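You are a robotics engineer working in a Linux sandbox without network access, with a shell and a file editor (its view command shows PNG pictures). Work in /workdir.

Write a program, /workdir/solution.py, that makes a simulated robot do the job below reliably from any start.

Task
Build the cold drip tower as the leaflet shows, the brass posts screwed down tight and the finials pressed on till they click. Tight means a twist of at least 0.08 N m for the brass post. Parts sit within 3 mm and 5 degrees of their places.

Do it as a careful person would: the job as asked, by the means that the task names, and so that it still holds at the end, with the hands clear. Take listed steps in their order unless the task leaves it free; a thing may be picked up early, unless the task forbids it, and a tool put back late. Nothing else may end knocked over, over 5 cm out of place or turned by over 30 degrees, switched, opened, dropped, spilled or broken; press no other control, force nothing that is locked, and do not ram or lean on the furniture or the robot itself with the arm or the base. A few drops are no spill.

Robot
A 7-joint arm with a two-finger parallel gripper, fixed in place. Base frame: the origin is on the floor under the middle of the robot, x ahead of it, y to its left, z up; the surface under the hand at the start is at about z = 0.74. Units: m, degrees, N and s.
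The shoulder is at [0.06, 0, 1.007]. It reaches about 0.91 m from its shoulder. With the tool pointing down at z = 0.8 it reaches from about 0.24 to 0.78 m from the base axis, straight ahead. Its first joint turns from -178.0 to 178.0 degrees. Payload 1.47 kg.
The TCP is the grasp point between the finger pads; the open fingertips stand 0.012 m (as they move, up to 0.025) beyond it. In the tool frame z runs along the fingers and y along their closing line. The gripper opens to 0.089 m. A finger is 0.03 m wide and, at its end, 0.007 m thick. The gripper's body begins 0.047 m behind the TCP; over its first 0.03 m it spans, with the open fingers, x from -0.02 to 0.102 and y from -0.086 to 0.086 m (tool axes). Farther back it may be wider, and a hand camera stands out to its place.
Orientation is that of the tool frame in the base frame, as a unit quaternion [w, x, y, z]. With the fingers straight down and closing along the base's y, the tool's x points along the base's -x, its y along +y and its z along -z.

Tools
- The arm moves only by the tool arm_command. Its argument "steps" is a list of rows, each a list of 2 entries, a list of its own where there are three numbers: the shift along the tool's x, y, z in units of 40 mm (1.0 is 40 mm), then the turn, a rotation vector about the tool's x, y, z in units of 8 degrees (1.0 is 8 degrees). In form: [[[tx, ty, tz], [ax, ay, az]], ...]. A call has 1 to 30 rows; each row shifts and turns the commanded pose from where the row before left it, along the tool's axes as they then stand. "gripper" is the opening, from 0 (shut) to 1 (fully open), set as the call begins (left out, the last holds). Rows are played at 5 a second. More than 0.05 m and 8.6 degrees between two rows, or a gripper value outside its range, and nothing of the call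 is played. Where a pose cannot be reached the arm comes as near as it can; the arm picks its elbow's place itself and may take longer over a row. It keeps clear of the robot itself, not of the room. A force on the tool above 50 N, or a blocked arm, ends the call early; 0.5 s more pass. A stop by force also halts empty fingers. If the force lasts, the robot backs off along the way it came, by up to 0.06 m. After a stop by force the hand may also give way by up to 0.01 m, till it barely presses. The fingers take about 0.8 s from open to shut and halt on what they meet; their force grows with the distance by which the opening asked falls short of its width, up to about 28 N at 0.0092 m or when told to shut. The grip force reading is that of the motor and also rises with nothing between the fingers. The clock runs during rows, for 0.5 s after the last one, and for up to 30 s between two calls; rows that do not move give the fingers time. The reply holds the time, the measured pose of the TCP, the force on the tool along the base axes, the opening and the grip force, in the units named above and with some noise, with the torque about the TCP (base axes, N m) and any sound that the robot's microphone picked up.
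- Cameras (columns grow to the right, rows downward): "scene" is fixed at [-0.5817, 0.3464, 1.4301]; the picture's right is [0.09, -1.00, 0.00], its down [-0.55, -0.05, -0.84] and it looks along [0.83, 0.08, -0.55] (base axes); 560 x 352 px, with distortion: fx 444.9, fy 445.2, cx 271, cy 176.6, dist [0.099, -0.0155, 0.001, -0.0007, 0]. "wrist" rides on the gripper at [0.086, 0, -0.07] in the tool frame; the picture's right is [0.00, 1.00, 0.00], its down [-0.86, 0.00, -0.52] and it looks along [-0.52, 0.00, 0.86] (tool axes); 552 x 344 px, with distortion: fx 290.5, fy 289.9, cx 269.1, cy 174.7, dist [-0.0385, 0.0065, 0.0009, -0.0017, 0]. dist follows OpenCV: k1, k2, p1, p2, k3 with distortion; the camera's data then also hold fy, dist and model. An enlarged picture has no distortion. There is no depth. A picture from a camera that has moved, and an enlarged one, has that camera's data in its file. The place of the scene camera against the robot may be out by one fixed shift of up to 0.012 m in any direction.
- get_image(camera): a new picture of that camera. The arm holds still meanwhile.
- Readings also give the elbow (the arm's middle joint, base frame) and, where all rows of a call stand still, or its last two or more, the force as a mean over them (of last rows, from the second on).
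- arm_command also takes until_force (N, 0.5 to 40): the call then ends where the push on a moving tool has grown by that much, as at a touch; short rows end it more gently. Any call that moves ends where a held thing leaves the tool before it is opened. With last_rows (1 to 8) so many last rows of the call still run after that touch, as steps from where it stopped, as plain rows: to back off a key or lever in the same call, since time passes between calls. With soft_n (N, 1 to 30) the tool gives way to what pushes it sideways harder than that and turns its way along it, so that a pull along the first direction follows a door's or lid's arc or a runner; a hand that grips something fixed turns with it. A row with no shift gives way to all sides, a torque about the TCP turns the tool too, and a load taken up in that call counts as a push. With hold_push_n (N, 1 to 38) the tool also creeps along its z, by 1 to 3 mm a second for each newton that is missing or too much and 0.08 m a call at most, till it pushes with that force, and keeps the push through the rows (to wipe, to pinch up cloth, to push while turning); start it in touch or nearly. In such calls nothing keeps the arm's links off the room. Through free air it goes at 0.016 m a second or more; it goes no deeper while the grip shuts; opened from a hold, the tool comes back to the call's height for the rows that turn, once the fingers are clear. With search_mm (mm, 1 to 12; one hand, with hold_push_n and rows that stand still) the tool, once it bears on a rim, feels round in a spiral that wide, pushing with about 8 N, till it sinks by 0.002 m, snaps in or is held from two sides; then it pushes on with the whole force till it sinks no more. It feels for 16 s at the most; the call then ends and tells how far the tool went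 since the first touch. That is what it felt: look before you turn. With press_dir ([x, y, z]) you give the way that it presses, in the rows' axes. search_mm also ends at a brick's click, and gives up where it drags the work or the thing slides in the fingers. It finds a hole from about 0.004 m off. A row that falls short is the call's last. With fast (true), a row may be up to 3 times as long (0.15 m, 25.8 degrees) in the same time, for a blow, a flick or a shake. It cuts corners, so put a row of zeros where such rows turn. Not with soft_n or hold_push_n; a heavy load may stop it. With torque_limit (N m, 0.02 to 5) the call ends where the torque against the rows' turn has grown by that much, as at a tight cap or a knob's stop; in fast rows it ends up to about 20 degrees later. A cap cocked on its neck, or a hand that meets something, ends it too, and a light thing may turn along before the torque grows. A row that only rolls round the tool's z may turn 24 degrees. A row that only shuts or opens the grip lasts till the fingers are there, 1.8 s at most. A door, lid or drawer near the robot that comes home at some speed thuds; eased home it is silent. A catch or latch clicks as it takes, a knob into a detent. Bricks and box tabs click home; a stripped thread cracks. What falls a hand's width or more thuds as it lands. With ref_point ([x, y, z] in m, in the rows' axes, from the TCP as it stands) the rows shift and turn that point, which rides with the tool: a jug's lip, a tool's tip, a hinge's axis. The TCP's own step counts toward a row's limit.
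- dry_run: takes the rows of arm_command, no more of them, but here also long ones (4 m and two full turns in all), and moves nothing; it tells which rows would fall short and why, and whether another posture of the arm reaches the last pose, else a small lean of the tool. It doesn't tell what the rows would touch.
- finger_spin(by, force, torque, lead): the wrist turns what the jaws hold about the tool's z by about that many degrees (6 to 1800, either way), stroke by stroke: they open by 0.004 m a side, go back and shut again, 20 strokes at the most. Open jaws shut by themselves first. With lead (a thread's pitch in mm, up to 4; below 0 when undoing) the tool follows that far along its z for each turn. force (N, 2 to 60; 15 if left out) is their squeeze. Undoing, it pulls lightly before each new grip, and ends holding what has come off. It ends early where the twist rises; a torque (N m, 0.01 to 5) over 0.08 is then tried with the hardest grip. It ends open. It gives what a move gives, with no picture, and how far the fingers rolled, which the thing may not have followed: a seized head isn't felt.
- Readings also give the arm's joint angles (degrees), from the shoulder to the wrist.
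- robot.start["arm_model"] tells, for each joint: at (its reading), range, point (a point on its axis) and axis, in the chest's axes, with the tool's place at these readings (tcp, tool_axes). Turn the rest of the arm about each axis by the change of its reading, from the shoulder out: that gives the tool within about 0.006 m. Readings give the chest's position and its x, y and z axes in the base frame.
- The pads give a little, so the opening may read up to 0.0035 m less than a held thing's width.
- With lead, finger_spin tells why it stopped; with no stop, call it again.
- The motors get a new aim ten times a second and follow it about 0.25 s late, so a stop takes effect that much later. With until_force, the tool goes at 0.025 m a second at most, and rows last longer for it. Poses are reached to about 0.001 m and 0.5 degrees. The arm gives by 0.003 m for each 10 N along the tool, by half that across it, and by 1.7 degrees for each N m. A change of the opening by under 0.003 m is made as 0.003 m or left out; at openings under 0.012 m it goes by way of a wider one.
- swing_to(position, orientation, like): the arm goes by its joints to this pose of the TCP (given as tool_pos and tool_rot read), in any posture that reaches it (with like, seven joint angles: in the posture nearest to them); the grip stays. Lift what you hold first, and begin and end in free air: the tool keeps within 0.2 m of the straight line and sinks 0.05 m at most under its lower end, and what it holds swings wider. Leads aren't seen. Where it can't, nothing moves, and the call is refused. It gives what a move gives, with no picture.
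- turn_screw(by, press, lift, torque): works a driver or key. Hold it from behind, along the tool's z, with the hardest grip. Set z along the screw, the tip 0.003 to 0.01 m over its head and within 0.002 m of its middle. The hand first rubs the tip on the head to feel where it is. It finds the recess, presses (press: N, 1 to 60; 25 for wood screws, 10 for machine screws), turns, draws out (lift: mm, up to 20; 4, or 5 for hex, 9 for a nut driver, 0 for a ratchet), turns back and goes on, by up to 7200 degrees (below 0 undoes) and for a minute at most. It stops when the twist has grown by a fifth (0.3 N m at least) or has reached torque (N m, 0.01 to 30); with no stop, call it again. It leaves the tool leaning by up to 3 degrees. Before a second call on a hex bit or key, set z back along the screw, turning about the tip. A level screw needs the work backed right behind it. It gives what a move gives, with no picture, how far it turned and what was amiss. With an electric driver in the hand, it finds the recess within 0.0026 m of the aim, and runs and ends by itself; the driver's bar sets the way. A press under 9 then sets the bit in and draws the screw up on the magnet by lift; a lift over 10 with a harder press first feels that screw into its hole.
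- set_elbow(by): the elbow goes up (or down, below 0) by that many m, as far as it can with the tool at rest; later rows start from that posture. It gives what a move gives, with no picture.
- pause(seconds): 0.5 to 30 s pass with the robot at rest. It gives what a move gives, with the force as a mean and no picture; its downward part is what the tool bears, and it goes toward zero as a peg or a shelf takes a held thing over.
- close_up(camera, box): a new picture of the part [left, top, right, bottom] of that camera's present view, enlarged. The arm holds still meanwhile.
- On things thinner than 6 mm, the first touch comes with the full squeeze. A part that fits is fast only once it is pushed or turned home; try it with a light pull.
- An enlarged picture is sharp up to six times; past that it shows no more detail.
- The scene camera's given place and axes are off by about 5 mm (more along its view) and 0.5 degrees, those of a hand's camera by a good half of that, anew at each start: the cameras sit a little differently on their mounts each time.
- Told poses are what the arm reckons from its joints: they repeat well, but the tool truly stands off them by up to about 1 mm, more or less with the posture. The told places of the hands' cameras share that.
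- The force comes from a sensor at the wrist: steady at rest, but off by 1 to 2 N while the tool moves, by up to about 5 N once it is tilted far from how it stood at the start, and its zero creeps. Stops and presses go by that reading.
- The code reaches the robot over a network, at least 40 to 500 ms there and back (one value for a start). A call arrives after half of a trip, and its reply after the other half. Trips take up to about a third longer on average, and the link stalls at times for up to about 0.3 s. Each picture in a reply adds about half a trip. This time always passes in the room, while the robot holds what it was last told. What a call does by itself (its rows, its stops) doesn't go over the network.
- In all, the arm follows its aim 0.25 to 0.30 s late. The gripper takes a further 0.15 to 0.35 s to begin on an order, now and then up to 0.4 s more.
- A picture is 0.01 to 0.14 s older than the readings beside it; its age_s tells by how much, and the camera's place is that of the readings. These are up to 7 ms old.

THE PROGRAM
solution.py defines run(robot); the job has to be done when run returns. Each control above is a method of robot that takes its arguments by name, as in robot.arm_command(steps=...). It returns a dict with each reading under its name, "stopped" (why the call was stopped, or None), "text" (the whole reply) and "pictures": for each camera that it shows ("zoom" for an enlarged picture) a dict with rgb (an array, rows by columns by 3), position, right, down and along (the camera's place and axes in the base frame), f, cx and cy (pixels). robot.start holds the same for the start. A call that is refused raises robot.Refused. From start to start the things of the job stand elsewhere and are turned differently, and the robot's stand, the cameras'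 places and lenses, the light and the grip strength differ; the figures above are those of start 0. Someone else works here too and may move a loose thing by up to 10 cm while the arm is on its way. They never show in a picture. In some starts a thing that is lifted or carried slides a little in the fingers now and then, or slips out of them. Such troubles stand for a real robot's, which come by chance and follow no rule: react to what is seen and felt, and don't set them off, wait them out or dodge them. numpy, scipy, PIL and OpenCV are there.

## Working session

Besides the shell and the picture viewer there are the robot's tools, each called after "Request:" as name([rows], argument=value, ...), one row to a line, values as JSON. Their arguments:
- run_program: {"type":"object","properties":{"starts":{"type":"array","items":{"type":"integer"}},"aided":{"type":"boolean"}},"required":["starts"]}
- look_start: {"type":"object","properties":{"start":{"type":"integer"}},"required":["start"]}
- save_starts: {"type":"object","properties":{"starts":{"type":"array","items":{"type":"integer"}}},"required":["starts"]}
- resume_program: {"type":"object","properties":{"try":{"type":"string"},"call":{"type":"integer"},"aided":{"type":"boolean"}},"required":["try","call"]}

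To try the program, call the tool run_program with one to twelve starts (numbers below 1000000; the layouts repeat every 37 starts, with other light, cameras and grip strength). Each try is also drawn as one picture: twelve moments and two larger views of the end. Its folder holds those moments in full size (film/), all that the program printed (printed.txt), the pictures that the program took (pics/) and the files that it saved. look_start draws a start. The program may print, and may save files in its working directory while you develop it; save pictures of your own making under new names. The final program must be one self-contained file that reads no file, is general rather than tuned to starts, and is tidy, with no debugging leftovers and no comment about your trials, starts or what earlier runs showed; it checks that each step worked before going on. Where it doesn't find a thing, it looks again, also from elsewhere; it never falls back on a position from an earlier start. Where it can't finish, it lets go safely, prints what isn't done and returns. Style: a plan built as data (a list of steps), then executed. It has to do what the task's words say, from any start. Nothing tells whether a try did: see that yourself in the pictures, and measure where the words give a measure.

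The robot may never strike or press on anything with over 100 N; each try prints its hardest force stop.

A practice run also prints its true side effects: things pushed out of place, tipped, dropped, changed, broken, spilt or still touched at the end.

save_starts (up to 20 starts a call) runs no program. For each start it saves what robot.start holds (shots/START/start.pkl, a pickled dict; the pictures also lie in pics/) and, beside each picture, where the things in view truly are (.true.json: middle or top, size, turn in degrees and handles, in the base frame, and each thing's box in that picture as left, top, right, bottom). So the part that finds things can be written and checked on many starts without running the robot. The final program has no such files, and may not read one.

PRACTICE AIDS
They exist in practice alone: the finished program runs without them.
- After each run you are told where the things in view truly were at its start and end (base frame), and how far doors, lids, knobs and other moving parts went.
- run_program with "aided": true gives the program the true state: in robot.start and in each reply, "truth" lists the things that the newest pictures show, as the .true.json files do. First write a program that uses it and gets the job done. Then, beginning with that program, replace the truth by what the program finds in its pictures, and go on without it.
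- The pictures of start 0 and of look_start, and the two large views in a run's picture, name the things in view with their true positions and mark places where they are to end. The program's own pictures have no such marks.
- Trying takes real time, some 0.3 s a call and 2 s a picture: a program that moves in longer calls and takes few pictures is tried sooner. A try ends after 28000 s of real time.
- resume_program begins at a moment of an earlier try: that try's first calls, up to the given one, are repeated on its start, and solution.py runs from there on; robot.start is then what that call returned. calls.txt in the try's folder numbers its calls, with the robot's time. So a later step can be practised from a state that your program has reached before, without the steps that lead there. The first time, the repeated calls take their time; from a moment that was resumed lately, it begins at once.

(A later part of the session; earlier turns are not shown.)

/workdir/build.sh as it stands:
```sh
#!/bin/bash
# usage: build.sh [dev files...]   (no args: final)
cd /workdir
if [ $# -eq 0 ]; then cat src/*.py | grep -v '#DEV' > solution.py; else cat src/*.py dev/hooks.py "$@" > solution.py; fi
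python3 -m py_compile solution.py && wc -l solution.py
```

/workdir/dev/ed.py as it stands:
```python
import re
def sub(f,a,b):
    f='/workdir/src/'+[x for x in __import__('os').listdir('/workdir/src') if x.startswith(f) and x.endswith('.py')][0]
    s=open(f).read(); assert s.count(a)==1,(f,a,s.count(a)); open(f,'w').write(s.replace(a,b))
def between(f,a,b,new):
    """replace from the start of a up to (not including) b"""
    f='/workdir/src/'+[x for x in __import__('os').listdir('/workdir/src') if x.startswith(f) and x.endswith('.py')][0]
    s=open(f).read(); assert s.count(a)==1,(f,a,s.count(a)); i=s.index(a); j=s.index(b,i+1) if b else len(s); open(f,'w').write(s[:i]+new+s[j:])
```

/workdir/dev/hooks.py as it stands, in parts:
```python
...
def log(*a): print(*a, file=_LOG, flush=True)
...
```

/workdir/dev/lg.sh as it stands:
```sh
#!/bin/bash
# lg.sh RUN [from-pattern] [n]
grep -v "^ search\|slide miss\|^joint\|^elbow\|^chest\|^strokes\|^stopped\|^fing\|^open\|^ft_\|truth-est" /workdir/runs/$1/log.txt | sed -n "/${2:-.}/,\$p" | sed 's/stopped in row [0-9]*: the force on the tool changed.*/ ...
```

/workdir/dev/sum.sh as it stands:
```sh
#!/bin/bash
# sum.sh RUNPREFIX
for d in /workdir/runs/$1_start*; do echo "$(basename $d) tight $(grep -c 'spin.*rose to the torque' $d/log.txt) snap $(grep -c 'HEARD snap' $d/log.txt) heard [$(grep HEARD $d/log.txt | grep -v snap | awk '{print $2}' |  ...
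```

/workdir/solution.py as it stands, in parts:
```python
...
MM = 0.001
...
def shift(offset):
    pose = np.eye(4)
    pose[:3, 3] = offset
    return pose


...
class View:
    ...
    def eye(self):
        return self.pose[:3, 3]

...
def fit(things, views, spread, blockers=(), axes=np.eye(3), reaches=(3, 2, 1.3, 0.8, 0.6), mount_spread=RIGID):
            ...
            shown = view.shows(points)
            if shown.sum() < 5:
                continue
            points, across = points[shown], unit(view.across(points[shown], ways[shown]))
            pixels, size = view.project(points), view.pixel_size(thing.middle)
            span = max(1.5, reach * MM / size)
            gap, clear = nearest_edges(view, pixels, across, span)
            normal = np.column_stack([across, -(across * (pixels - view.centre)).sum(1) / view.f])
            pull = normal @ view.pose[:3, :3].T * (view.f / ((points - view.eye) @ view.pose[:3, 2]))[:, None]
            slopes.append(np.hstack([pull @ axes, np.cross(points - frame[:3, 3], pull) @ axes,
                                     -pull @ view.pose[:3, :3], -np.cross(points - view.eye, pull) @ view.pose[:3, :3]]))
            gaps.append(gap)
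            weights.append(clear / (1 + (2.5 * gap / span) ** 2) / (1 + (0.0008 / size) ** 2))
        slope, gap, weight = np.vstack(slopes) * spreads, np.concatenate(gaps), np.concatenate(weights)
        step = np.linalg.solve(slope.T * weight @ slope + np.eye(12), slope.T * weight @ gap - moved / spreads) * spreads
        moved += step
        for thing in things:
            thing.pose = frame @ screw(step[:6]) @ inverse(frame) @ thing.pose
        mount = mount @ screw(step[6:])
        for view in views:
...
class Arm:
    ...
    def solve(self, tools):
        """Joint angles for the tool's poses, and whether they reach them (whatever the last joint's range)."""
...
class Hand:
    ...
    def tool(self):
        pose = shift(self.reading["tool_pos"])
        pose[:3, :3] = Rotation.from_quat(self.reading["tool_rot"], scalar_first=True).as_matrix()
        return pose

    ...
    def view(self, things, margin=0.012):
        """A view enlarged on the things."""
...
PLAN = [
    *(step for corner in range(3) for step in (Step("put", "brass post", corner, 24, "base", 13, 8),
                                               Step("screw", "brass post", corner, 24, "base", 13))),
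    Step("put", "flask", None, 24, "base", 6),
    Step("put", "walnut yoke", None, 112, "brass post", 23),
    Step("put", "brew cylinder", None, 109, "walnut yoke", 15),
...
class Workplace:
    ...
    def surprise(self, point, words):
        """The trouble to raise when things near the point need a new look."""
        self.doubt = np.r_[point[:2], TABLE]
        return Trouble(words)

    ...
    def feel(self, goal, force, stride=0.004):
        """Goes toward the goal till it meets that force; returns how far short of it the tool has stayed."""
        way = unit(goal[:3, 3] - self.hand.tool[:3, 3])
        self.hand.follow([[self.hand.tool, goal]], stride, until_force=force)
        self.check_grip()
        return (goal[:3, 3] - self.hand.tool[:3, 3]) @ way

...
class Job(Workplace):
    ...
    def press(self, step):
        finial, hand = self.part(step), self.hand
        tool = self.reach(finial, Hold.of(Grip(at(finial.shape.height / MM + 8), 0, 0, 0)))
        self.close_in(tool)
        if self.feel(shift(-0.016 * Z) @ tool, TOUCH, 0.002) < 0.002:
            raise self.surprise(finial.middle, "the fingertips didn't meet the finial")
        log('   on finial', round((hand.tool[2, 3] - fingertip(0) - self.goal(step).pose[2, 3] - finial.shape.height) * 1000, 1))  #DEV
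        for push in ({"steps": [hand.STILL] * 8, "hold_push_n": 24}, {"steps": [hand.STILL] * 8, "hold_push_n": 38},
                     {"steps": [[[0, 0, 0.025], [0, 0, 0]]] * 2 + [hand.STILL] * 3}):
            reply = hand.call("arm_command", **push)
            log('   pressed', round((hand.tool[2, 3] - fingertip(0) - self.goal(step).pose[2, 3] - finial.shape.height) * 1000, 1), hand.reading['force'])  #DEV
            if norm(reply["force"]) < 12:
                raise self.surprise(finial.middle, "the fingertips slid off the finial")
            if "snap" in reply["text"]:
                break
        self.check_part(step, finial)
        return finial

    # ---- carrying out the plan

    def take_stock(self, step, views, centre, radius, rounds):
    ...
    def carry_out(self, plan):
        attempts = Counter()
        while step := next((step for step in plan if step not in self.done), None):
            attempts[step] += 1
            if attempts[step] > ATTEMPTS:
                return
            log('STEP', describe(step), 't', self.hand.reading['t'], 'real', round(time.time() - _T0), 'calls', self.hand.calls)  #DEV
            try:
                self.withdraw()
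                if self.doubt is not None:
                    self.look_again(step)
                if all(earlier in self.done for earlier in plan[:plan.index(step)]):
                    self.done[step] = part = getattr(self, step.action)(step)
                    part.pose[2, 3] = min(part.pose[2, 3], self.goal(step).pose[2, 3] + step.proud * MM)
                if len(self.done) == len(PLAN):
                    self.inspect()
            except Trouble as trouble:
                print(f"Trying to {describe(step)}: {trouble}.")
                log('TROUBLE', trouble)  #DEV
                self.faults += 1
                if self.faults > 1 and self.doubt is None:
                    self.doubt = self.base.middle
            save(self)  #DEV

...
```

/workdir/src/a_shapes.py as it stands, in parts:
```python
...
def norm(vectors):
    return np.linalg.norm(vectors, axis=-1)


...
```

```bash
cd /workdir; dev/sum.sh 026; dev/lg.sh 026_start76 "STEP put the brass post at corner 1" 42; echo; dev/lg.sh 026_start56 "STEP put the black post at corner 3" 22; echo;  dev/lg.sh 026_start56 "STEP put the finial at corner 3" 22
```

```text
026_start37 tight 3 snap 3 heard [] lost 0 searched 1 pushed 0 parks 1 END [] real 2556 cpu 329 rss 322
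026_start54 tight 3 snap 3 heard [] lost 2 searched 0 pushed 2 parks 2 END [] real 2667 cpu 356 rss 330
026_start55 tight 3 snap 3 heard [] lost 2 searched 0 pushed 2 parks 1 END [] real 2797 cpu 405 rss 330
026_start56 tight 3 snap 3 heard [] lost 0 searched 2 pushed 0 parks 1 END [] real 2652 cpu 304 rss 334
026_start74 tight 3 snap 3 heard [] lost 0 searched 0 pushed 1 parks 1 END [] real 2647 cpu 369 rss 327
026_start75 tight 3 snap 3 heard [] lost 0 searched 0 pushed 0 parks 1 END [] real 2613 cpu 420 rss 334
026_start76 tight 3 snap 3 heard [] lost 0 searched 1 pushed 0 parks 1 END [] real 2509 cpu 323 rss 325
026_start77 tight 3 snap 3 heard [] lost 0 searched 0 pushed 0 parks 0 END [] real 2418 cpu 300 rss 331
026_start78 tight 3 snap 3 heard [ 1 thud ] lost 1 searched 0 pushed 2 parks 0 END [] real 2557 cpu 319 rss 332
026_start79 tight 3 snap 3 heard [] lost 0 searched 0 pushed 2 parks 1 END [] real 2557 cpu 315 rss 329
026_start80 tight 3 snap 3 heard [] lost 2 searched 0 pushed 0 parks 1 END [] real 2668 cpu 373 rss 322
026_start81 tight 3 snap 3 heard [] lost 0 searched 0 pushed 0 parks 1 END [] real 2470 cpu 356 rss 325
STEP put the brass post at corner 1 t 166.6 real 1402 calls 136
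 way 0.26 to goal tilts [0, 0] 0.018
 confirm brass post 0.82 [-0.31 -0.24 0. ]
 gripped 0.018 0.018 [-0.4, -0.2, -0.1]
 carry 3 4.52
 in hand 0.58 [-0.02 -0.19 -0.01] [ 0. -0.2 -0. ]
 seat [0.91] [-0.11 -0.26 0. ]
 touch 4.3 [-0.36 0.11 4.29] [-0.1, 0.0, -0.1] F
 sighting brass post 0.77 [ 0. -0.1 5.03] 0.2
STEP screw the brass post at corner 1 t 230.8 real 1445 calls 155
 seat [0.94 0.76] [-0.02 -0.34 0. ]
 spin None [ 0.03 0.33 -4.23] 1050.0
 spin the twist at the wrist rose to the torque asked for [ 0.23 0.43 -4.13] 11.0
 sighting brass post 0.77 [ 0. -0.09 1.24] 0.1
STEP put the brass post at corner 2 t 328.1 real 1509 calls 166
 way 0.13 to goal tilts [0, 0] 0.018
 confirm brass post 0.83 [-0.48 -0.51 0. ]
 gripped 0.018 0.018 [-0.5, -0.1, -0.4]
 carry 3 7.25
 in hand 0.52 [-1.04 0.44 0.92] [ 0.3 -0.2 0. ]
 seat [0.93 0.78] [-0.14 0.24 0. ]
 touch 12.5 [ 0.02 -0.21 12.52] [-0.4, 0.4, -1.4] F
 searched 3.6 [-7.88 0.19 3.62] [0.3, -15.9, 6.6] None
 sighting brass post 0.18 [-0.18 -0.16 3.14] 0.0
TROUBLE the brass post isn't seen in its place
STEP put the brass post at corner 2 t 377.5 real 1556 calls 184
 tower 0.73 0.84 [-3.46 -2.12 0. ] [ 0. 0. -3.25]
 confirm walnut yoke 0.88 [ 0.2 -0.08 0. ]
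 confirm flask 0.8 [ 0.87 -0.17 -0. ]
 confirm cup 0.87 [0.38 0.24 0. ]
 confirm water cylinder 0.75 [0.32 1.02 0. ]
 confirm sieve 0.74 [0.18 0.04 0. ]
 confirm valve 0.87 [0.34 0.08 0. ]
 confirm finial 0.72 [0.32 0.42 0.28]
 confirm brew cylinder 0.68 [ 0.47 -0.41 0. ]
 confirm finial 0.7 [ 0.47 -0.2 0.93]
 built brass post [0.64]
 confirm brass post 0.85 [-6.02 -0.6 0. ]
STEP screw the brass post at corner 2 t 399.4 real 1580 calls 206
 seat [0.9 0.8 0.62] [ 0.03 -0.11 0. ]
 spin None [ 0.58 -0.14 -4.2 ] 1060.0
 spin the twist at the wrist rose to the torque asked for [ 0.38 -0.04 -4.2 ] 2.0

STEP put the black post at corner 3 t 966.4 real 2004 calls 379
 way 0.13 to goal tilts [0, 0] 0.018
 confirm black post 0.75 [-0.35 0.18 0. ]
 gripped 0.0176 0.018 [-0.4, 0.5, 0.6]
 carry 5 9.85
 in hand 0.64 [ -0.03 0.05 -14.37] [0.1 0.1 0. ]
 seat [0.85 0.84 0.81] [0.46 0.21 0. ]
 in hand 0.49 [ -1.81 -0.22 -11.94] [ 0.1 -3.9 0. ]
 seat [0.86 0.86 0.8 ] [0.26 0.21 0. ]
 touch 14.0 [ 0.83 0.02 13.96] [-0.6, 0.4, 0.6] F
 searched 10.9 [ 1.13 1.12 10.86] [-0.6, -1.0, 7.1] None
TROUBLE the black post didn't go home
STEP put the black post at corner 3 t 1018.3 real 2080 calls 397
 way 0.14 to goal tilts [False, 4] 0.018
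 carry 3 6.11
 in hand 0.63 [ -0.88 -0.23 -11.27] [ 0. -2.2 0. ]
 seat [0.87 0.85 0.85] [0.43 0.02 0. ]
 touch 0.6 [ 0.1 -0.04 0.59] [-0.3, 0.5, 0.7] F
 sighting black post 0.65 [ 0.44 -0.09 -0.11] 0.2
STEP put the maple yoke t 1034.5 real 2102 calls 407
 way 1.18 to goal tilts [0, 0] 0.026
 confirm maple yoke 0.9 [ 0.39 -0.74 0. ]

STEP put the finial at corner 3 t 1222.9 real 2310 calls 484
 way 7.86 to goal tilts [12, 75] 0.021
 confirm finial 0.75 [ 0.47 0.71 -0.17]
 gripped 0.0205 0.021 [-0.4, 0.6, 0.6]
 carry 5 20.24
 in hand 0.67 [ 0.02 -0.13 -0.26] [-0. -0.3 0.1]
 seat [0.92 0.74 0.52] [ 0.66 -0.63 0. ]
 touch 12.1 [-0.36 -0.69 12.11] [-0.5, 0.7, -0.1] F
 searched 12.1 [ 1.14 -0.69 12.11] [-0.8, 1.0, 9.8] None
TROUBLE the finial didn't go home
STEP put the finial at corner 3 t 1289.6 real 2418 calls 504
 way 7.05 to goal tilts [False, 75] 0.021
 carry 3 33.13
 in hand 0.69 [-0.15 0.16 -0.86] [-0. -2.2 0.1]
 seat [0.78 0.55 0.5 ] [ 0.68 -0.03 0. ]
 touch 1.8 [-0.05 0.07 1.81] [-0.2, 0.2, 0.6] F
 sighting finial 0.73 [0.5 0.08 1.88] 0.5
STEP press the finial at corner 3 t 1310.7 real 2448 calls 515
 on finial 0.9
 HEARD snap arm_command
 pressed -0.4 [-1.6, 0.6, 23.4]
 sighting finial 0.61 [ 0.09 -0.28 -0.09] 0.2
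```

```bash
cd /workdir; cat > dev/inh.py <<'E'
import re,glob,sys,numpy as np
def nums(s): return np.array([float(x) for x in re.findall(r'-?\d+\.?\d*(?:e-?\d+)?',s)])
n=0
for f in sorted(sum((glob.glob(f'/workdir/runs/{p}_start*/log.txt') for p in sys.argv[1:]),[])):
    L=open(f).read().split('\n'); last=None
    for i,l in enumerate(L):
        if l.startswith('STEP'): step=l[5:].split(' t ')[0]; last=None
        if l.startswith('   in hand'): last=nums(l); te=L[i+1]
        if l.startswith('   touch') and last is not None:
            n+=1; miss=L[i+1].startswith('   searched'); d=np.linalg.norm(last[1:4])
            if miss or 0.8<d<2.2:
                print(f.split('/')[3],step[8:],'val',last[0],last[1:4],'swing',last[5],'| truth-est',te.split('v/')[-1].split('tilt')[0][:45] if 'truth' in te else '','touch',nums(l)[0],'MISS '+L[i+1][12:60] if miss else '')
print(n)
E
python3 dev/inh.py 025 026 | sed 's/  */ /g'; echo; python3 dev/inh.py 020 023 024 | sed 's/  */ /g'
```

```text
025_start42 brass post at corner 3 val 0.66 [-1.1 -0.26 0.95] swing -0.2 | truth-est 014_hand_brasspost [ 0.54 0.36 -0.75] touch 5.0 
025_start42 walnut yoke val 0.6 [-0.73 -0.01 1.13] swing -0.7 | truth-est 025_hand_walnutyoke [16.6 -0.68 -1. ] touch 1.1 
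025_start42 maple yoke val 0.8 [0.07 0.33 1.19] swing -0.1 | truth-est 053_hand_mapleyoke [15.67 -0.79 -1.32] touch 1.1 
025_start43 brew cylinder val 0.7 [-0.54 0.12 1.18] swing 0.3 | truth-est 029_hand_brewcylinder [ 1.03 -0.47 -0.39] touch 1.4 
025_start43 black post at corner 3 val 0.71 [-1.15 0.33 0.84] swing -0.3 | truth-est 049_hand_blackpost [ 2.09 -0.27 -0.05] touch 0.8 
025_start45 brass post at corner 2 val 0.83 [ 0.6 0.25 -0.79] swing 1.7 | truth-est 008_hand_brasspost [ -0.84 107.39 -38.92] touch 3.7 
025_start45 finial at corner 1 val 0.49 [-0.02 -0.01 1.06] swing -0.4 | truth-est 060_hand_finial [ 0.32 0.16 -0.98] touch 2.7 
025_start46 sieve val 0.75 [-0.38 -0.85 0.62] swing 0.0 | truth-est 032_hand_sieve [ 0.07 1.09 -0.29] touch 0.5 
025_start46 black post at corner 1 val 0.77 [-0.48 -0.84 1.19] swing 0.3 | truth-est 040_hand_blackpost [ 1.04 1.29 -0.08] touch 9.3 MISS -0.3 [ 0.27 0.98 -0.28] [-2.1, -2.7, 7.9] None
025_start46 finial at corner 2 val 0.73 [ 0.27 -0.65 0.87] swing -0.8 | truth-est 062_hand_finial [-0.23 0.61 -0.75] touch 2.2 
025_start46 finial at corner 3 val 0.75 [ 0.33 -0.13 -1.26] swing 0.1 | truth-est 069_hand_finial [ 0.66 -0.32 0.22] touch 2.5 
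025_start46 lid val 0.8 [-0.63 -0.85 0.95] swing 0.7 | truth-est 082_hand_lid [ 0.21 0.06 -0.66] touch 1.0 
025_start49 finial at corner 2 val 0.73 [-0.2 0.9 -1.16] swing -0.5 | truth-est 064_hand_finial [-75.99 74.71 -36.31] touch 2.0 
025_start49 valve val 0.78 [ 1.16 0.47 -1.09] swing 0.2 | truth-est 076_hand_valve [-1.31 -1.06 -1.74] touch 2.2 
025_start51 sieve val 0.69 [-1.23 0.26 -0.04] swing -2.4 | truth-est 032_hand_sieve [1.51 0.36 0.18] touch -0.2 
025_start51 finial at corner 2 val 0.73 [ 0.18 -0. 1.27] swing -0.2 | truth-est 064_hand_finial [-0.23 0.25 -0.65] touch 3.0 
025_start53 walnut yoke val 0.71 [-0.74 -0. 1.09] swing -0.4 | truth-est 024_hand_walnutyoke [ -7.1 -13.8 -0.75] touch 1.0 
025_start53 black post at corner 2 val 0.75 [-1.16 0.07 0.87] swing -0.3 | truth-est 044_hand_blackpost [ 1.72 -0.44 -0.57] touch 11.1 MISS -1.0 [ 1.65 -0.21 -1.03] [-2.9, 0.5, 7.2] None
026_start37 brass post at corner 3 val 0.65 [-0.72 -0.83 0.86] swing -0.6 | truth-est 014_hand_brasspost [ 1.08 0.35 -0.16] touch 4.6 
026_start37 brew cylinder val 0.72 [ 0.03 -0.16 0.06] swing -0.2 | truth-est 028_hand_brewcylinder [ 0.13 -0.11 -0.62] touch 12.3 MISS -0.6 [ 0.29 -1.74 -0.58] [0.0, 2.4, 6.9] None
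026_start37 lid val 0.77 [-0.41 -0.78 0.81] swing 0.4 | truth-est 081_hand_lid [ 0.14 -0.62 -0.72] touch 0.5 
026_start54 walnut yoke val 0.55 [-0.54 -0.53 1.12] swing -0.1 | truth-est 024_hand_walnutyoke [11.24 10.98 -0.85] touch 0.9 
026_start54 sieve val 0.68 [-1. -0.75 -0.79] swing -2.5 | truth-est 033_hand_sieve [1.04 0.81 1.13] touch -0.5 
026_start54 maple yoke val 0.69 [-0.04 0.38 1.37] swing -0.1 | truth-est 053_hand_mapleyoke [-15.03 4.28 -1.39] touch 1.0 
026_start54 valve val 0.79 [ 1.12 0.57 -1.12] swing 0.2 | truth-est 075_hand_valve [-0.99 -0.59 -2.02] touch 2.7 
026_start55 sieve val 0.66 [-1.34 0.46 0.06] swing -2.1 | truth-est 032_hand_sieve [ 0.91 -0.29 0.48] touch 0.4 
026_start55 black post at corner 1 val 0.72 [-1.12 0.28 0.9 ] swing -0.4 | truth-est 040_hand_blackpost [ 0.68 -0.21 -1.5 ] touch 1.1 
026_start55 black post at corner 2 val 0.82 [ 1.11 -0.52 -0.97] swing -0.1 | truth-est 044_hand_blackpost [-0.82 -0. -1.43] touch 1.5 
026_start55 black post at corner 3 val 0.8 [-0.11 0.51 -1.41] swing 0.0 | truth-est 049_hand_blackpost [ 0.77 -1.72 0.7 ] touch -0.1 
026_start56 black post at corner 3 val 0.49 [ -1.81 -0.22 -11.94] swing -3.9 | truth-est 050_hand_blackpost [ 1.91 0.35 -2.86] touch 14.0 MISS 10.9 [ 1.13 1.12 10.86] [-0.6, -1.0, 7.1] None
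026_start56 finial at corner 2 val 0.8 [-0.26 0.63 -1.74] swing -0.3 | truth-est 065_hand_finial [ 0.43 -0.3 -0.63] touch 2.4 
026_start56 finial at corner 3 val 0.67 [ 0.02 -0.13 -0.26] swing -0.3 | truth-est 070_hand_finial [-0.28 -1.25 -1.1 ] touch 12.1 MISS 12.1 [ 1.14 -0.69 12.11] [-0.8, 1.0, 9.8] None
026_start56 finial at corner 3 val 0.69 [-0.15 0.16 -0.86] swing -2.2 | truth-est 072_hand_finial [-0.28 0.2 -0.31] touch 1.8 
026_start74 water cylinder val 0.71 [-0.46 -0.81 0.81] swing -0.4 | truth-est 078_hand_watercylinder [ 0.66 0.21 -0.12] touch -0.1 
026_start75 walnut yoke val 0.68 [-0.79 0.05 1.14] swing -0.1 | truth-est 024_hand_walnutyoke [15.99 0.77 -0.4 ] touch 1.1 
026_start75 maple yoke val 0.86 [-0.41 -0.81 0.38] swing -0.2 | truth-est 053_hand_mapleyoke [ -8.55 -13.52 -0.58] touch 0.9 
026_start75 finial at corner 3 val 0.8 [-0.52 -1.39 -0.12] swing -0.0 | truth-est 067_hand_finial [ 93.74 54.69 -37.64] touch 1.3 
026_start76 brass post at corner 2 val 0.52 [-1.04 0.44 0.92] swing -0.2 | truth-est 008_hand_brasspost [ 1.57 -0.65 -0.02] touch 12.5 MISS 3.6 [-7.88 0.19 3.62] [0.3, -15.9, 6.6] None
026_start76 flask val 0.72 [-1.05 -0.04 0.72] swing -0.8 | truth-est 020_hand_flask [ 0.84 0.23 -0.46] touch 0.8 
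026_start76 sieve val 0.63 [-1.31 0.26 -1.51] swing -2.4 | truth-est 032_hand_sieve [ 2.16 -0.08 1.35] touch -1.0 
026_start76 black post at corner 2 val 0.79 [-1.1 0.32 0.81] swing -0.7 | truth-est 044_hand_blackpost [ 1.04 -0.45 -1.11] touch 0.9 
026_start76 maple yoke val 0.76 [-0.37 0.49 0.9 ] swing 0.1 | truth-est 052_hand_mapleyoke [-7.5 14.4 -1.02] touch 1.2 
026_start76 finial at corner 2 val 0.73 [-0.34 -0.68 0.92] swing -0.6 | truth-est 061_hand_finial [0.08 1.14 0.41] touch 2.0 
026_start77 maple yoke val 0.8 [-1.01 0.28 0.59] swing -0.1 | truth-est 052_hand_mapleyoke [ 5.29 -14.85 0.28] touch 0.5 
026_start77 finial at corner 2 val 0.62 [-0.25 0.43 -1.62] swing -0.1 | truth-est 061_hand_finial [ 0.55 -0.63 -0.72] touch 3.0 
026_start77 lid val 0.78 [-0.71 -0.73 0.9 ] swing 0.3 | truth-est 079_hand_lid [ 0.28 0.69 -0.11] touch 0.7 
026_start78 brass post at corner 2 val 0.72 [ 0.92 -0.68 -0.92] swing 0.1 | truth-est 008_hand_brasspost [ -1.09 108.14 -38.78] touch 4.8 
026_start78 brass post at corner 3 val 0.68 [-1.13 0.23 0.89] swing -0.3 | truth-est 014_hand_brasspost [0.77 0.07 0.31] touch 4.3 
026_start78 maple yoke val 0.75 [-0.04 -0.04 -1. ] swing 0.1 | truth-est 053_hand_mapleyoke [ -8.1 -14.05 0.12] touch 0.2 
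026_start79 sieve val 0.68 [-1.3 0.15 -0.8 ] swing -2.1 | truth-est 032_hand_sieve [ 2.02 -0.02 0.64] touch -0.3 
026_start79 finial at corner 2 val 0.67 [ 0.08 -0.03 1.48] swing 0.2 | truth-est 061_hand_finial [ 93.7 -52.45 -39.05] touch 2.4 
026_start79 finial at corner 3 val 0.78 [ 0.06 -1.54 -0.14] swing 0.1 | truth-est 066_hand_finial [0.2 2.37 1.82] touch 0.4 
026_start79 lid val 0.77 [-0.88 0.06 0.82] swing 0.0 | truth-est 081_hand_lid [ 0.52 -0.29 -0.93] touch 1.5 
026_start80 brass post at corner 1 val 0.77 [-1.11 0.04 0.97] swing -0.0 | truth-est 002_hand_brasspost [ 77.24 246. -53.57] touch 4.3 
026_start80 brass post at corner 3 val 0.68 [ 1.07 -0.27 -0.98] swing -0.0 | truth-est 014_hand_brasspost [-1.47 -0.03 -1.42] touch 5.2 
026_start80 brew cylinder val 0.6 [-0.55 -0.09 1.24] swing 0.3 | truth-est 028_hand_brewcylinder [ 0.43 -0.19 -1.25] touch 1.0 
026_start80 sieve val 0.72 [-0.78 -0.15 0.83] swing -0.2 | truth-est 032_hand_sieve [ 0.68 0.1 -0.07] touch 0.7 
026_start81 black post at corner 3 val 0.69 [-1.12 0.33 0.88] swing -0.2 | truth-est 048_hand_blackpost [ 0.14 -0.02 -0.28] touch 1.2 
026_start81 water cylinder val 0.64 [ 0.57 -0.06 -0.87] swing -0.7 | truth-est 077_hand_watercylinder [-0.88 -0.18 -0.43] touch 0.4 
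362

020_start18 sieve val 0.62 [-1.3 0.48 -0. ] swing -2.2 | truth-est 032_hand_sieve [ 0.6 -0.42 0.44] touch 0.0 
020_start19 flask val 0.51 [-1.06 -0. -0.02] swing -1.7 | truth-est 020_hand_flask [-0.07 0.4 0.23] touch -0.2 
020_start19 brew cylinder val 0.7 [ 0.11 -0.01 -0.06] swing -0.4 | truth-est 028_hand_brewcylinder [0.52 0.34 0.1 ] touch 12.6 MISS 0.6 [-3.23 0.97 0.6 ] [2.1, 0.3, -0.2] stopped
020_start19 maple yoke val 0.77 [-0.17 0.13 1.65] swing 0.9 | truth-est 052_hand_mapleyoke [-8.03 14.77 -0.99] touch 0.3 
020_start5 brew cylinder val 0.66 [-0.59 0.3 -5.67] swing -1.4 | truth-est 030_hand_brewcylinder [ 0.61 -1.01 0.91] touch 13.2 MISS -0.1 [ 0.62 0.04 -0.11] [-0.1, 0.8, 1.0] stoppe
020_start5 sieve val 0.69 [-1.29 0.3 -0.83] swing -2.6 | truth-est 034_hand_sieve [ 0.98 -1.06 0.47] touch 0.0 
020_start9 sieve val 0.72 [-0.16 -0.57 -0.9 ] swing -1.4 | truth-est 033_hand_sieve [-0.34 1.24 0.33] touch -0.0 
023_start38 sieve val 0.68 [-1.48 0.09 -1.41] swing -2.2 | truth-est 032_hand_sieve [0.79 0.84 1.45] touch -1.2 
023_start38 spreader val 0.84 [-0.05 -0.18 -0.8 ] swing 0.2 | truth-est 036_hand_spreader [-1.25 0.84 0.18] touch 0.0 
023_start39 brass post at corner 2 val 0.48 [-0.03 -0.1 0. ] swing 0.2 | truth-est 008_hand_brasspost [ 0.97 -0.34 0.1 ] touch 12.7 MISS 3.6 [-3.87 0.7 3.6 ] [0.5, 0.4, 0.1] stopped 
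023_start40 brass post at corner 1 val 0.65 [ 0.14 -0.21 0.02] swing 0.4 | truth-est 018_hand_brasspost [0.32 0.73 0.98] touch 18.1 MISS 16.7 [ 1.36 4.15 16.72] [0.4, -0.9, 6.9] None
023_start40 brass post at corner 1 val 0.52 [ 0.07 -0.09 -0. ] swing 0.0 | truth-est 020_hand_brasspost [-0.28 0.05 1.5 ] touch 17.2 MISS -1.0 [ 4.78 -3.86 -1. ] [0.1, -0.8, 0.6] stoppe
023_start40 brass post at corner 1 val 0.69 [0.26 0.03 0.01] swing 0.3 | truth-est 024_hand_brasspost [-0.96 0.73 0.19] touch 18.8 MISS -0.1 [ 5.81 0.21 -0.14] [0.0, 0.0, 0.5] stopped
023_start41 sieve val 0.66 [-1.36 0.38 0.05] swing -2.2 | truth-est 032_hand_sieve [-0.14 -0.31 0.38] touch -0.2 
023_start41 valve val 0.77 [ 0.04 -0.32 -0.93] swing -0.4 | truth-est 071_hand_valve [-0.05 -0.09 0.09] touch 0.0 
023_start47 brass post at corner 1 val 0.55 [-0.02 0.05 0. ] swing 0.4 | truth-est 002_hand_brasspost [1.54 1.78 0.4 ] touch 12.6 MISS 3.1 [-1.16 -2.81 3.1 ] [1.2, 0.1, 0.4] stopped 
023_start47 brass post at corner 3 val 0.49 [-0.02 0.07 -0.01] swing 0.2 | truth-est 016_hand_brasspost [1.75 0.62 0.7 ] touch 10.5 MISS 3.1 [-3.49 -4.06 3.1 ] [-1.8, -3.0, 11.8] None
024_start40 sieve val 0.74 [-1.06 -0.84 -0.72] swing -2.2 | truth-est 032_hand_sieve [1.21 1.35 1.15] touch -0.7 
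024_start43 finial at corner 3 val 0.76 [-3.12 -3.63 -0.34] swing 0.3 | truth-est 070_hand_finial [-92.76 52.3 -15.84] touch 9.7 MISS 10.0 [ 1.43 0.94 10.02] [-0.8, -0.6, 7.1] None
024_start43 finial at corner 3 val 0.66 [-2.89 -3.42 -0.38] swing 4.2 | truth-est 072_hand_finial [-92.65 52.14 -37.67] touch 9.6 MISS 9.5 [1.02 0.99 9.5 ] [-0.8, 0.0, 8.6] None
024_start44 spreader val 0.86 [-0.28 -0.32 -1.43] swing -0.4 | truth-est 039_hand_spreader [0.91 0.01 1.52] touch -0.5 
024_start44 black post at corner 3 val 0.73 [-1.67 0.57 0.05] swing -1.5 | truth-est 051_hand_blackpost [-1.65 0.74 -3.75] touch 4.0 
024_start47 sieve val 0.74 [-0.92 -0.86 -1.62] swing -2.3 | truth-est 032_hand_sieve [0.83 1.83 1.26] touch -0.8 
273
```

View /workdir/runs/026_start76/film.png

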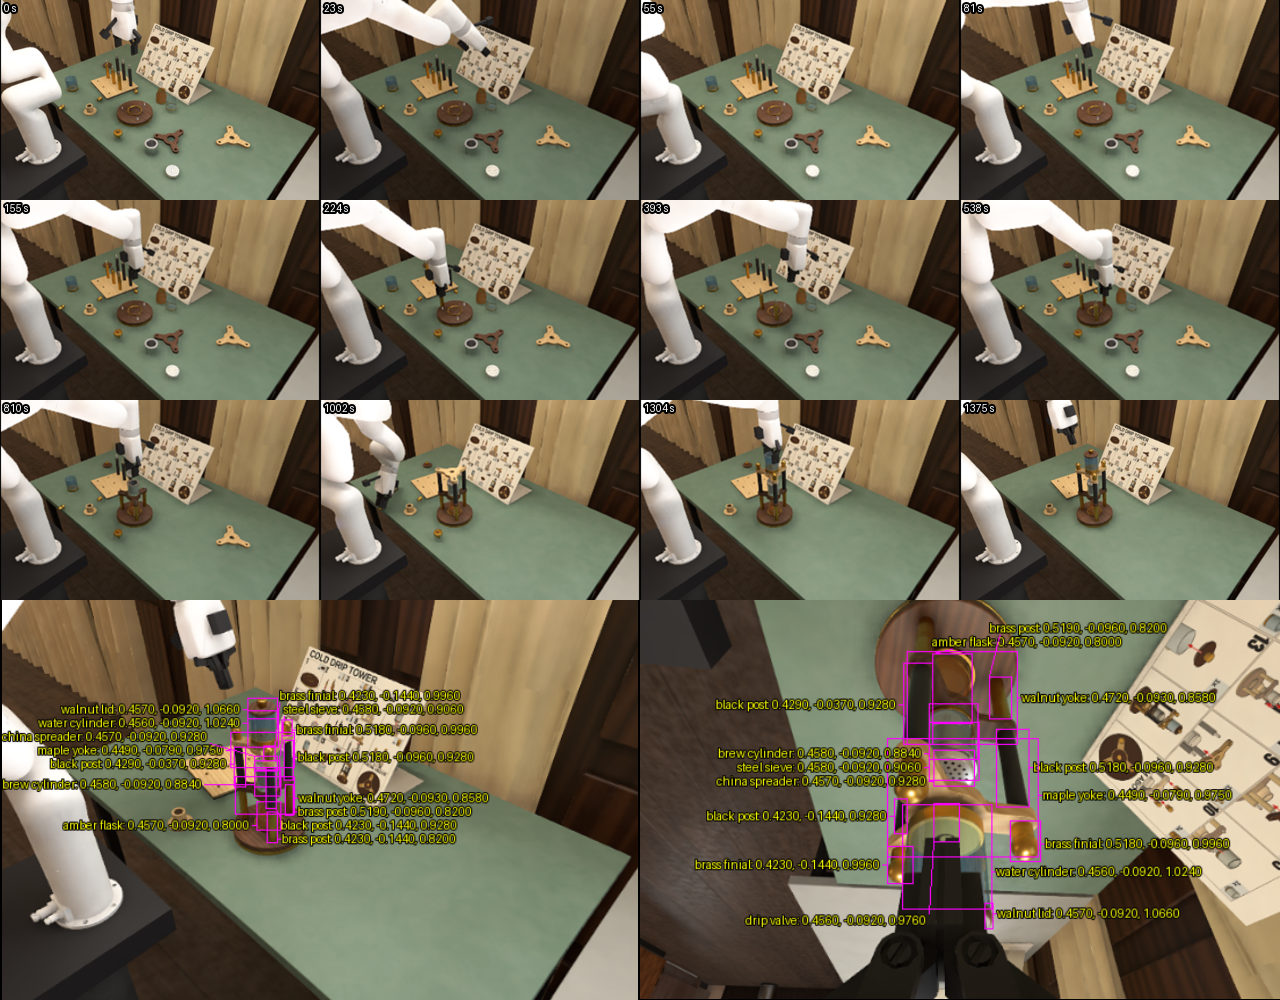

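```bash
cd /workdir; cp /tmp/src_bak4/c_search.py src/c_search.py; ./build.sh; awk 'length>120 {print FNR": "length": "$0}' solution.py; python3 -m pyflakes solution.py 2>&1 | head; python3 - <<'E'
import ast,re,collections
s=open('/workdir/solution.py').read(); t=ast.parse(s)
names=collections.Counter(re.findall(r'[A-Za-z_]\w*',s))
for n in ast.walk(t):
    if isinstance(n,(ast.FunctionDef,ast.ClassDef)) and names[n.name]<2 and not n.name.startswith('__'): print('unused def',n.name)
    if isinstance(n,ast.alias) and names[n.asname or n.name]<2: print('unused import',n.name)
    if isinstance(n,ast.FunctionDef):
        st={x.id for x in ast.walk(n) if isinstance(x,ast.Name) and isinstance(x.ctx,ast.Store)}|{a.arg for a in n.args.args}
        ld={x.id for x in ast.walk(n) if isinstance(x,ast.Name) and isinstance(x.ctx,ast.Load)}
        if st-ld-{'_','self'}: print('unused local',n.name,st-ld-{'_','self'})
    if isinstance(n,ast.Attribute) and isinstance(n.ctx,ast.Store) and names[n.attr]<2: print('unused attr',n.attr)
for n in t.body:
    if isinstance(n,ast.Assign):
        for x in ast.walk(n.targets[0]):
            if isinstance(x,ast.Name) and names[x.id]<2: print('unused const',x.id)
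E
grep -n "log(\|dump(\|show(\|save(\|open(\|truth\|time\." solution.py
```

```text
1864 solution.py
366: 124:             self.fields[scale] = np.int8(np.round(100 * np.dstack([xx - yy, 2 * xy, energy]) * (sight / energy)[..., None]))
518: 121:                                      -pull @ view.pose[:3, :3], -np.cross(points - view.eye, pull) @ view.pose[:3, :3]]))
522: 121:         step = np.linalg.solve(slope.T * weight @ slope + np.eye(12), slope.T * weight @ gap - moved / spreads) * spreads
1718: 122:                 proud = self.feel(shift((release[2, 3] - 0.01 - hand.tool[2, 3]) * Z) @ hand.tool, force, 0.003) / MM - 10
python3.13: No module named pyflakes
386:    logs = np.log(rgb + np.float32(4))
```

```bash
cd /workdir; python3 - <<'E'
import glob,re,numpy as np
A=[];B=[];C=[]
for f in glob.glob('runs/02[0-6]_*/log.txt')+glob.glob('runs/01[5-9]_*/log.txt'):
    L=open(f).read().split('\n')
    for i,l in enumerate(L):
        if l.startswith('   on finial'): C.append(float(l.split()[2]))
        if l.startswith('   pressed'):
            x=[float(v) for v in re.findall(r'-?\d+\.?\d*',l)]
            (A if 'snap' in L[i-1] else B).append((x[0],x[3]))
        if 'HEARD snap' in l and not L[i+1].startswith('   pressed'): print(f,L[i-1][:80],'|',L[i+1][:80])
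A=np.array(A);B=np.array(B)
print(len(A),np.percentile(A[:,0],[0,5,50,95,100]),np.percentile(A[:,1],[0,5,50,95,100]));print(len(B),B.tolist());print(np.percentile(C,[0,5,50,95,100]))
E
```

```text
146 [-1.3 -0.8 -0.3  0.2  0.9] [21.9 23.1 24.2 38.1 39.3]
23 [[0.1, 23.5], [0.9, 24.1], [0.4, 23.4], [0.2, 23.6], [0.4, 24.2], [0.3, 23.1], [0.1, 24.5], [0.4, 23.2], [0.6, 24.2], [0.9, 23.9], [0.6, 24.5], [1.1, 23.7], [0.7, 23.8], [0.7, 25.0], [0.1, 23.2], [0.5, 24.6], [0.1, 24.0], [0.1, 23.3], [-0.5, 24.1], [0.7, 23.2], [-0.1, 23.4], [0.4, 24.4], [0.0, 23.9]]
[0.  0.6 1.1 1.7 2.4]
```

```bash
cd /workdir; cat > /tmp/e.py <<'E'
exec(open('/workdir/dev/ed.py').read())
sub('g','''            if "snap" in reply["text"]:
                break
''','''            if "snap" in reply["text"]:
                break
        else:
            if not self.faults:
                raise self.surprise(finial.middle, "no click was heard")
            print(f"The finial at corner {step.corner + 1} may not be home: it bears the hardest push without a click.")
''')
sub('g','len(self.done) == len(PLAN)','len(self.done) == len(plan)')
sub('g','''                proud = self.feel(shift((release[2, 3] - 0.01 - hand.tool[2, 3]) * Z) @ hand.tool, force, 0.003) / MM - 10
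''','''                beyond = shift((release[2, 3] - 0.01 - hand.tool[2, 3]) * Z) @ hand.tool
                proud = self.feel(beyond, force, 0.003) / MM - 10
''')
sub('b','''            self.fields[scale] = np.int8(np.round(100 * np.dstack([xx - yy, 2 * xy, energy]) * (sight / energy)[..., None]))
''','''            field = np.dstack([xx - yy, 2 * xy, energy]) * (sight / energy)[..., None]
            self.fields[scale] = np.int8(np.round(100 * field))
''')
sub('b','''            pull = normal @ view.pose[:3, :3].T * (view.f / ((points - view.eye) @ view.pose[:3, 2]))[:, None]
            slopes.append(np.hstack([pull @ axes, np.cross(points - frame[:3, 3], pull) @ axes,
                                     -pull @ view.pose[:3, :3], -np.cross(points - view.eye, pull) @ view.pose[:3, :3]]))
''','''            camera, rays = view.pose[:3, :3], points - view.eye
            pull = normal @ camera.T * (view.f / (rays @ camera[:, 2]))[:, None]
            slopes.append(np.hstack([pull @ axes, np.cross(points - frame[:3, 3], pull) @ axes,
                                     -pull @ camera, -np.cross(rays, pull) @ camera]))
''')
sub('b','''        step = np.linalg.solve(slope.T * weight @ slope + np.eye(12), slope.T * weight @ gap - moved / spreads) * spreads
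''','''        weighted = slope.T * weight
        step = np.linalg.solve(weighted @ slope + np.eye(12), weighted @ gap - moved / spreads) * spreads
''')
E
python3 /tmp/e.py; ./build.sh; awk 'length>120 {print FNR": "length": "$0}' solution.py; cp solution.py /tmp/final_v1.py; cp -r src /tmp/src_bak5; grep -n "#" solution.py | grep -v "# ----" | cut -c1-170
```

```text
1872 solution.py
537:# How many there are of each kind, in the order of the search; its colour against the table's; how much that varies.
985:# A grip, in mm: where on the part the fingers close (along the frame's y), the width there, how far the
986:# fingertips pass that place, how much wider they open, and what it costs to choose it.
994:MAKESHIFT = 8  # a grip that costs this much only serves to get a part out of a corner
1220:# Lengths in mm: the height of the part's foot in the finished tower, how far it slides over or into the part
1221:# that it goes onto, and how far it may still stand proud after the step.
1243:# Rings of views round the robot: radius, azimuths, slant, distance.
1245:# Views of the base that show how the camera sits on its mount: azimuth, slant, distance, shift to the side.
1248:# Rounds of a search: the least agreement, and whether things are taken to stand as usual, to lie, or to lean.
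```

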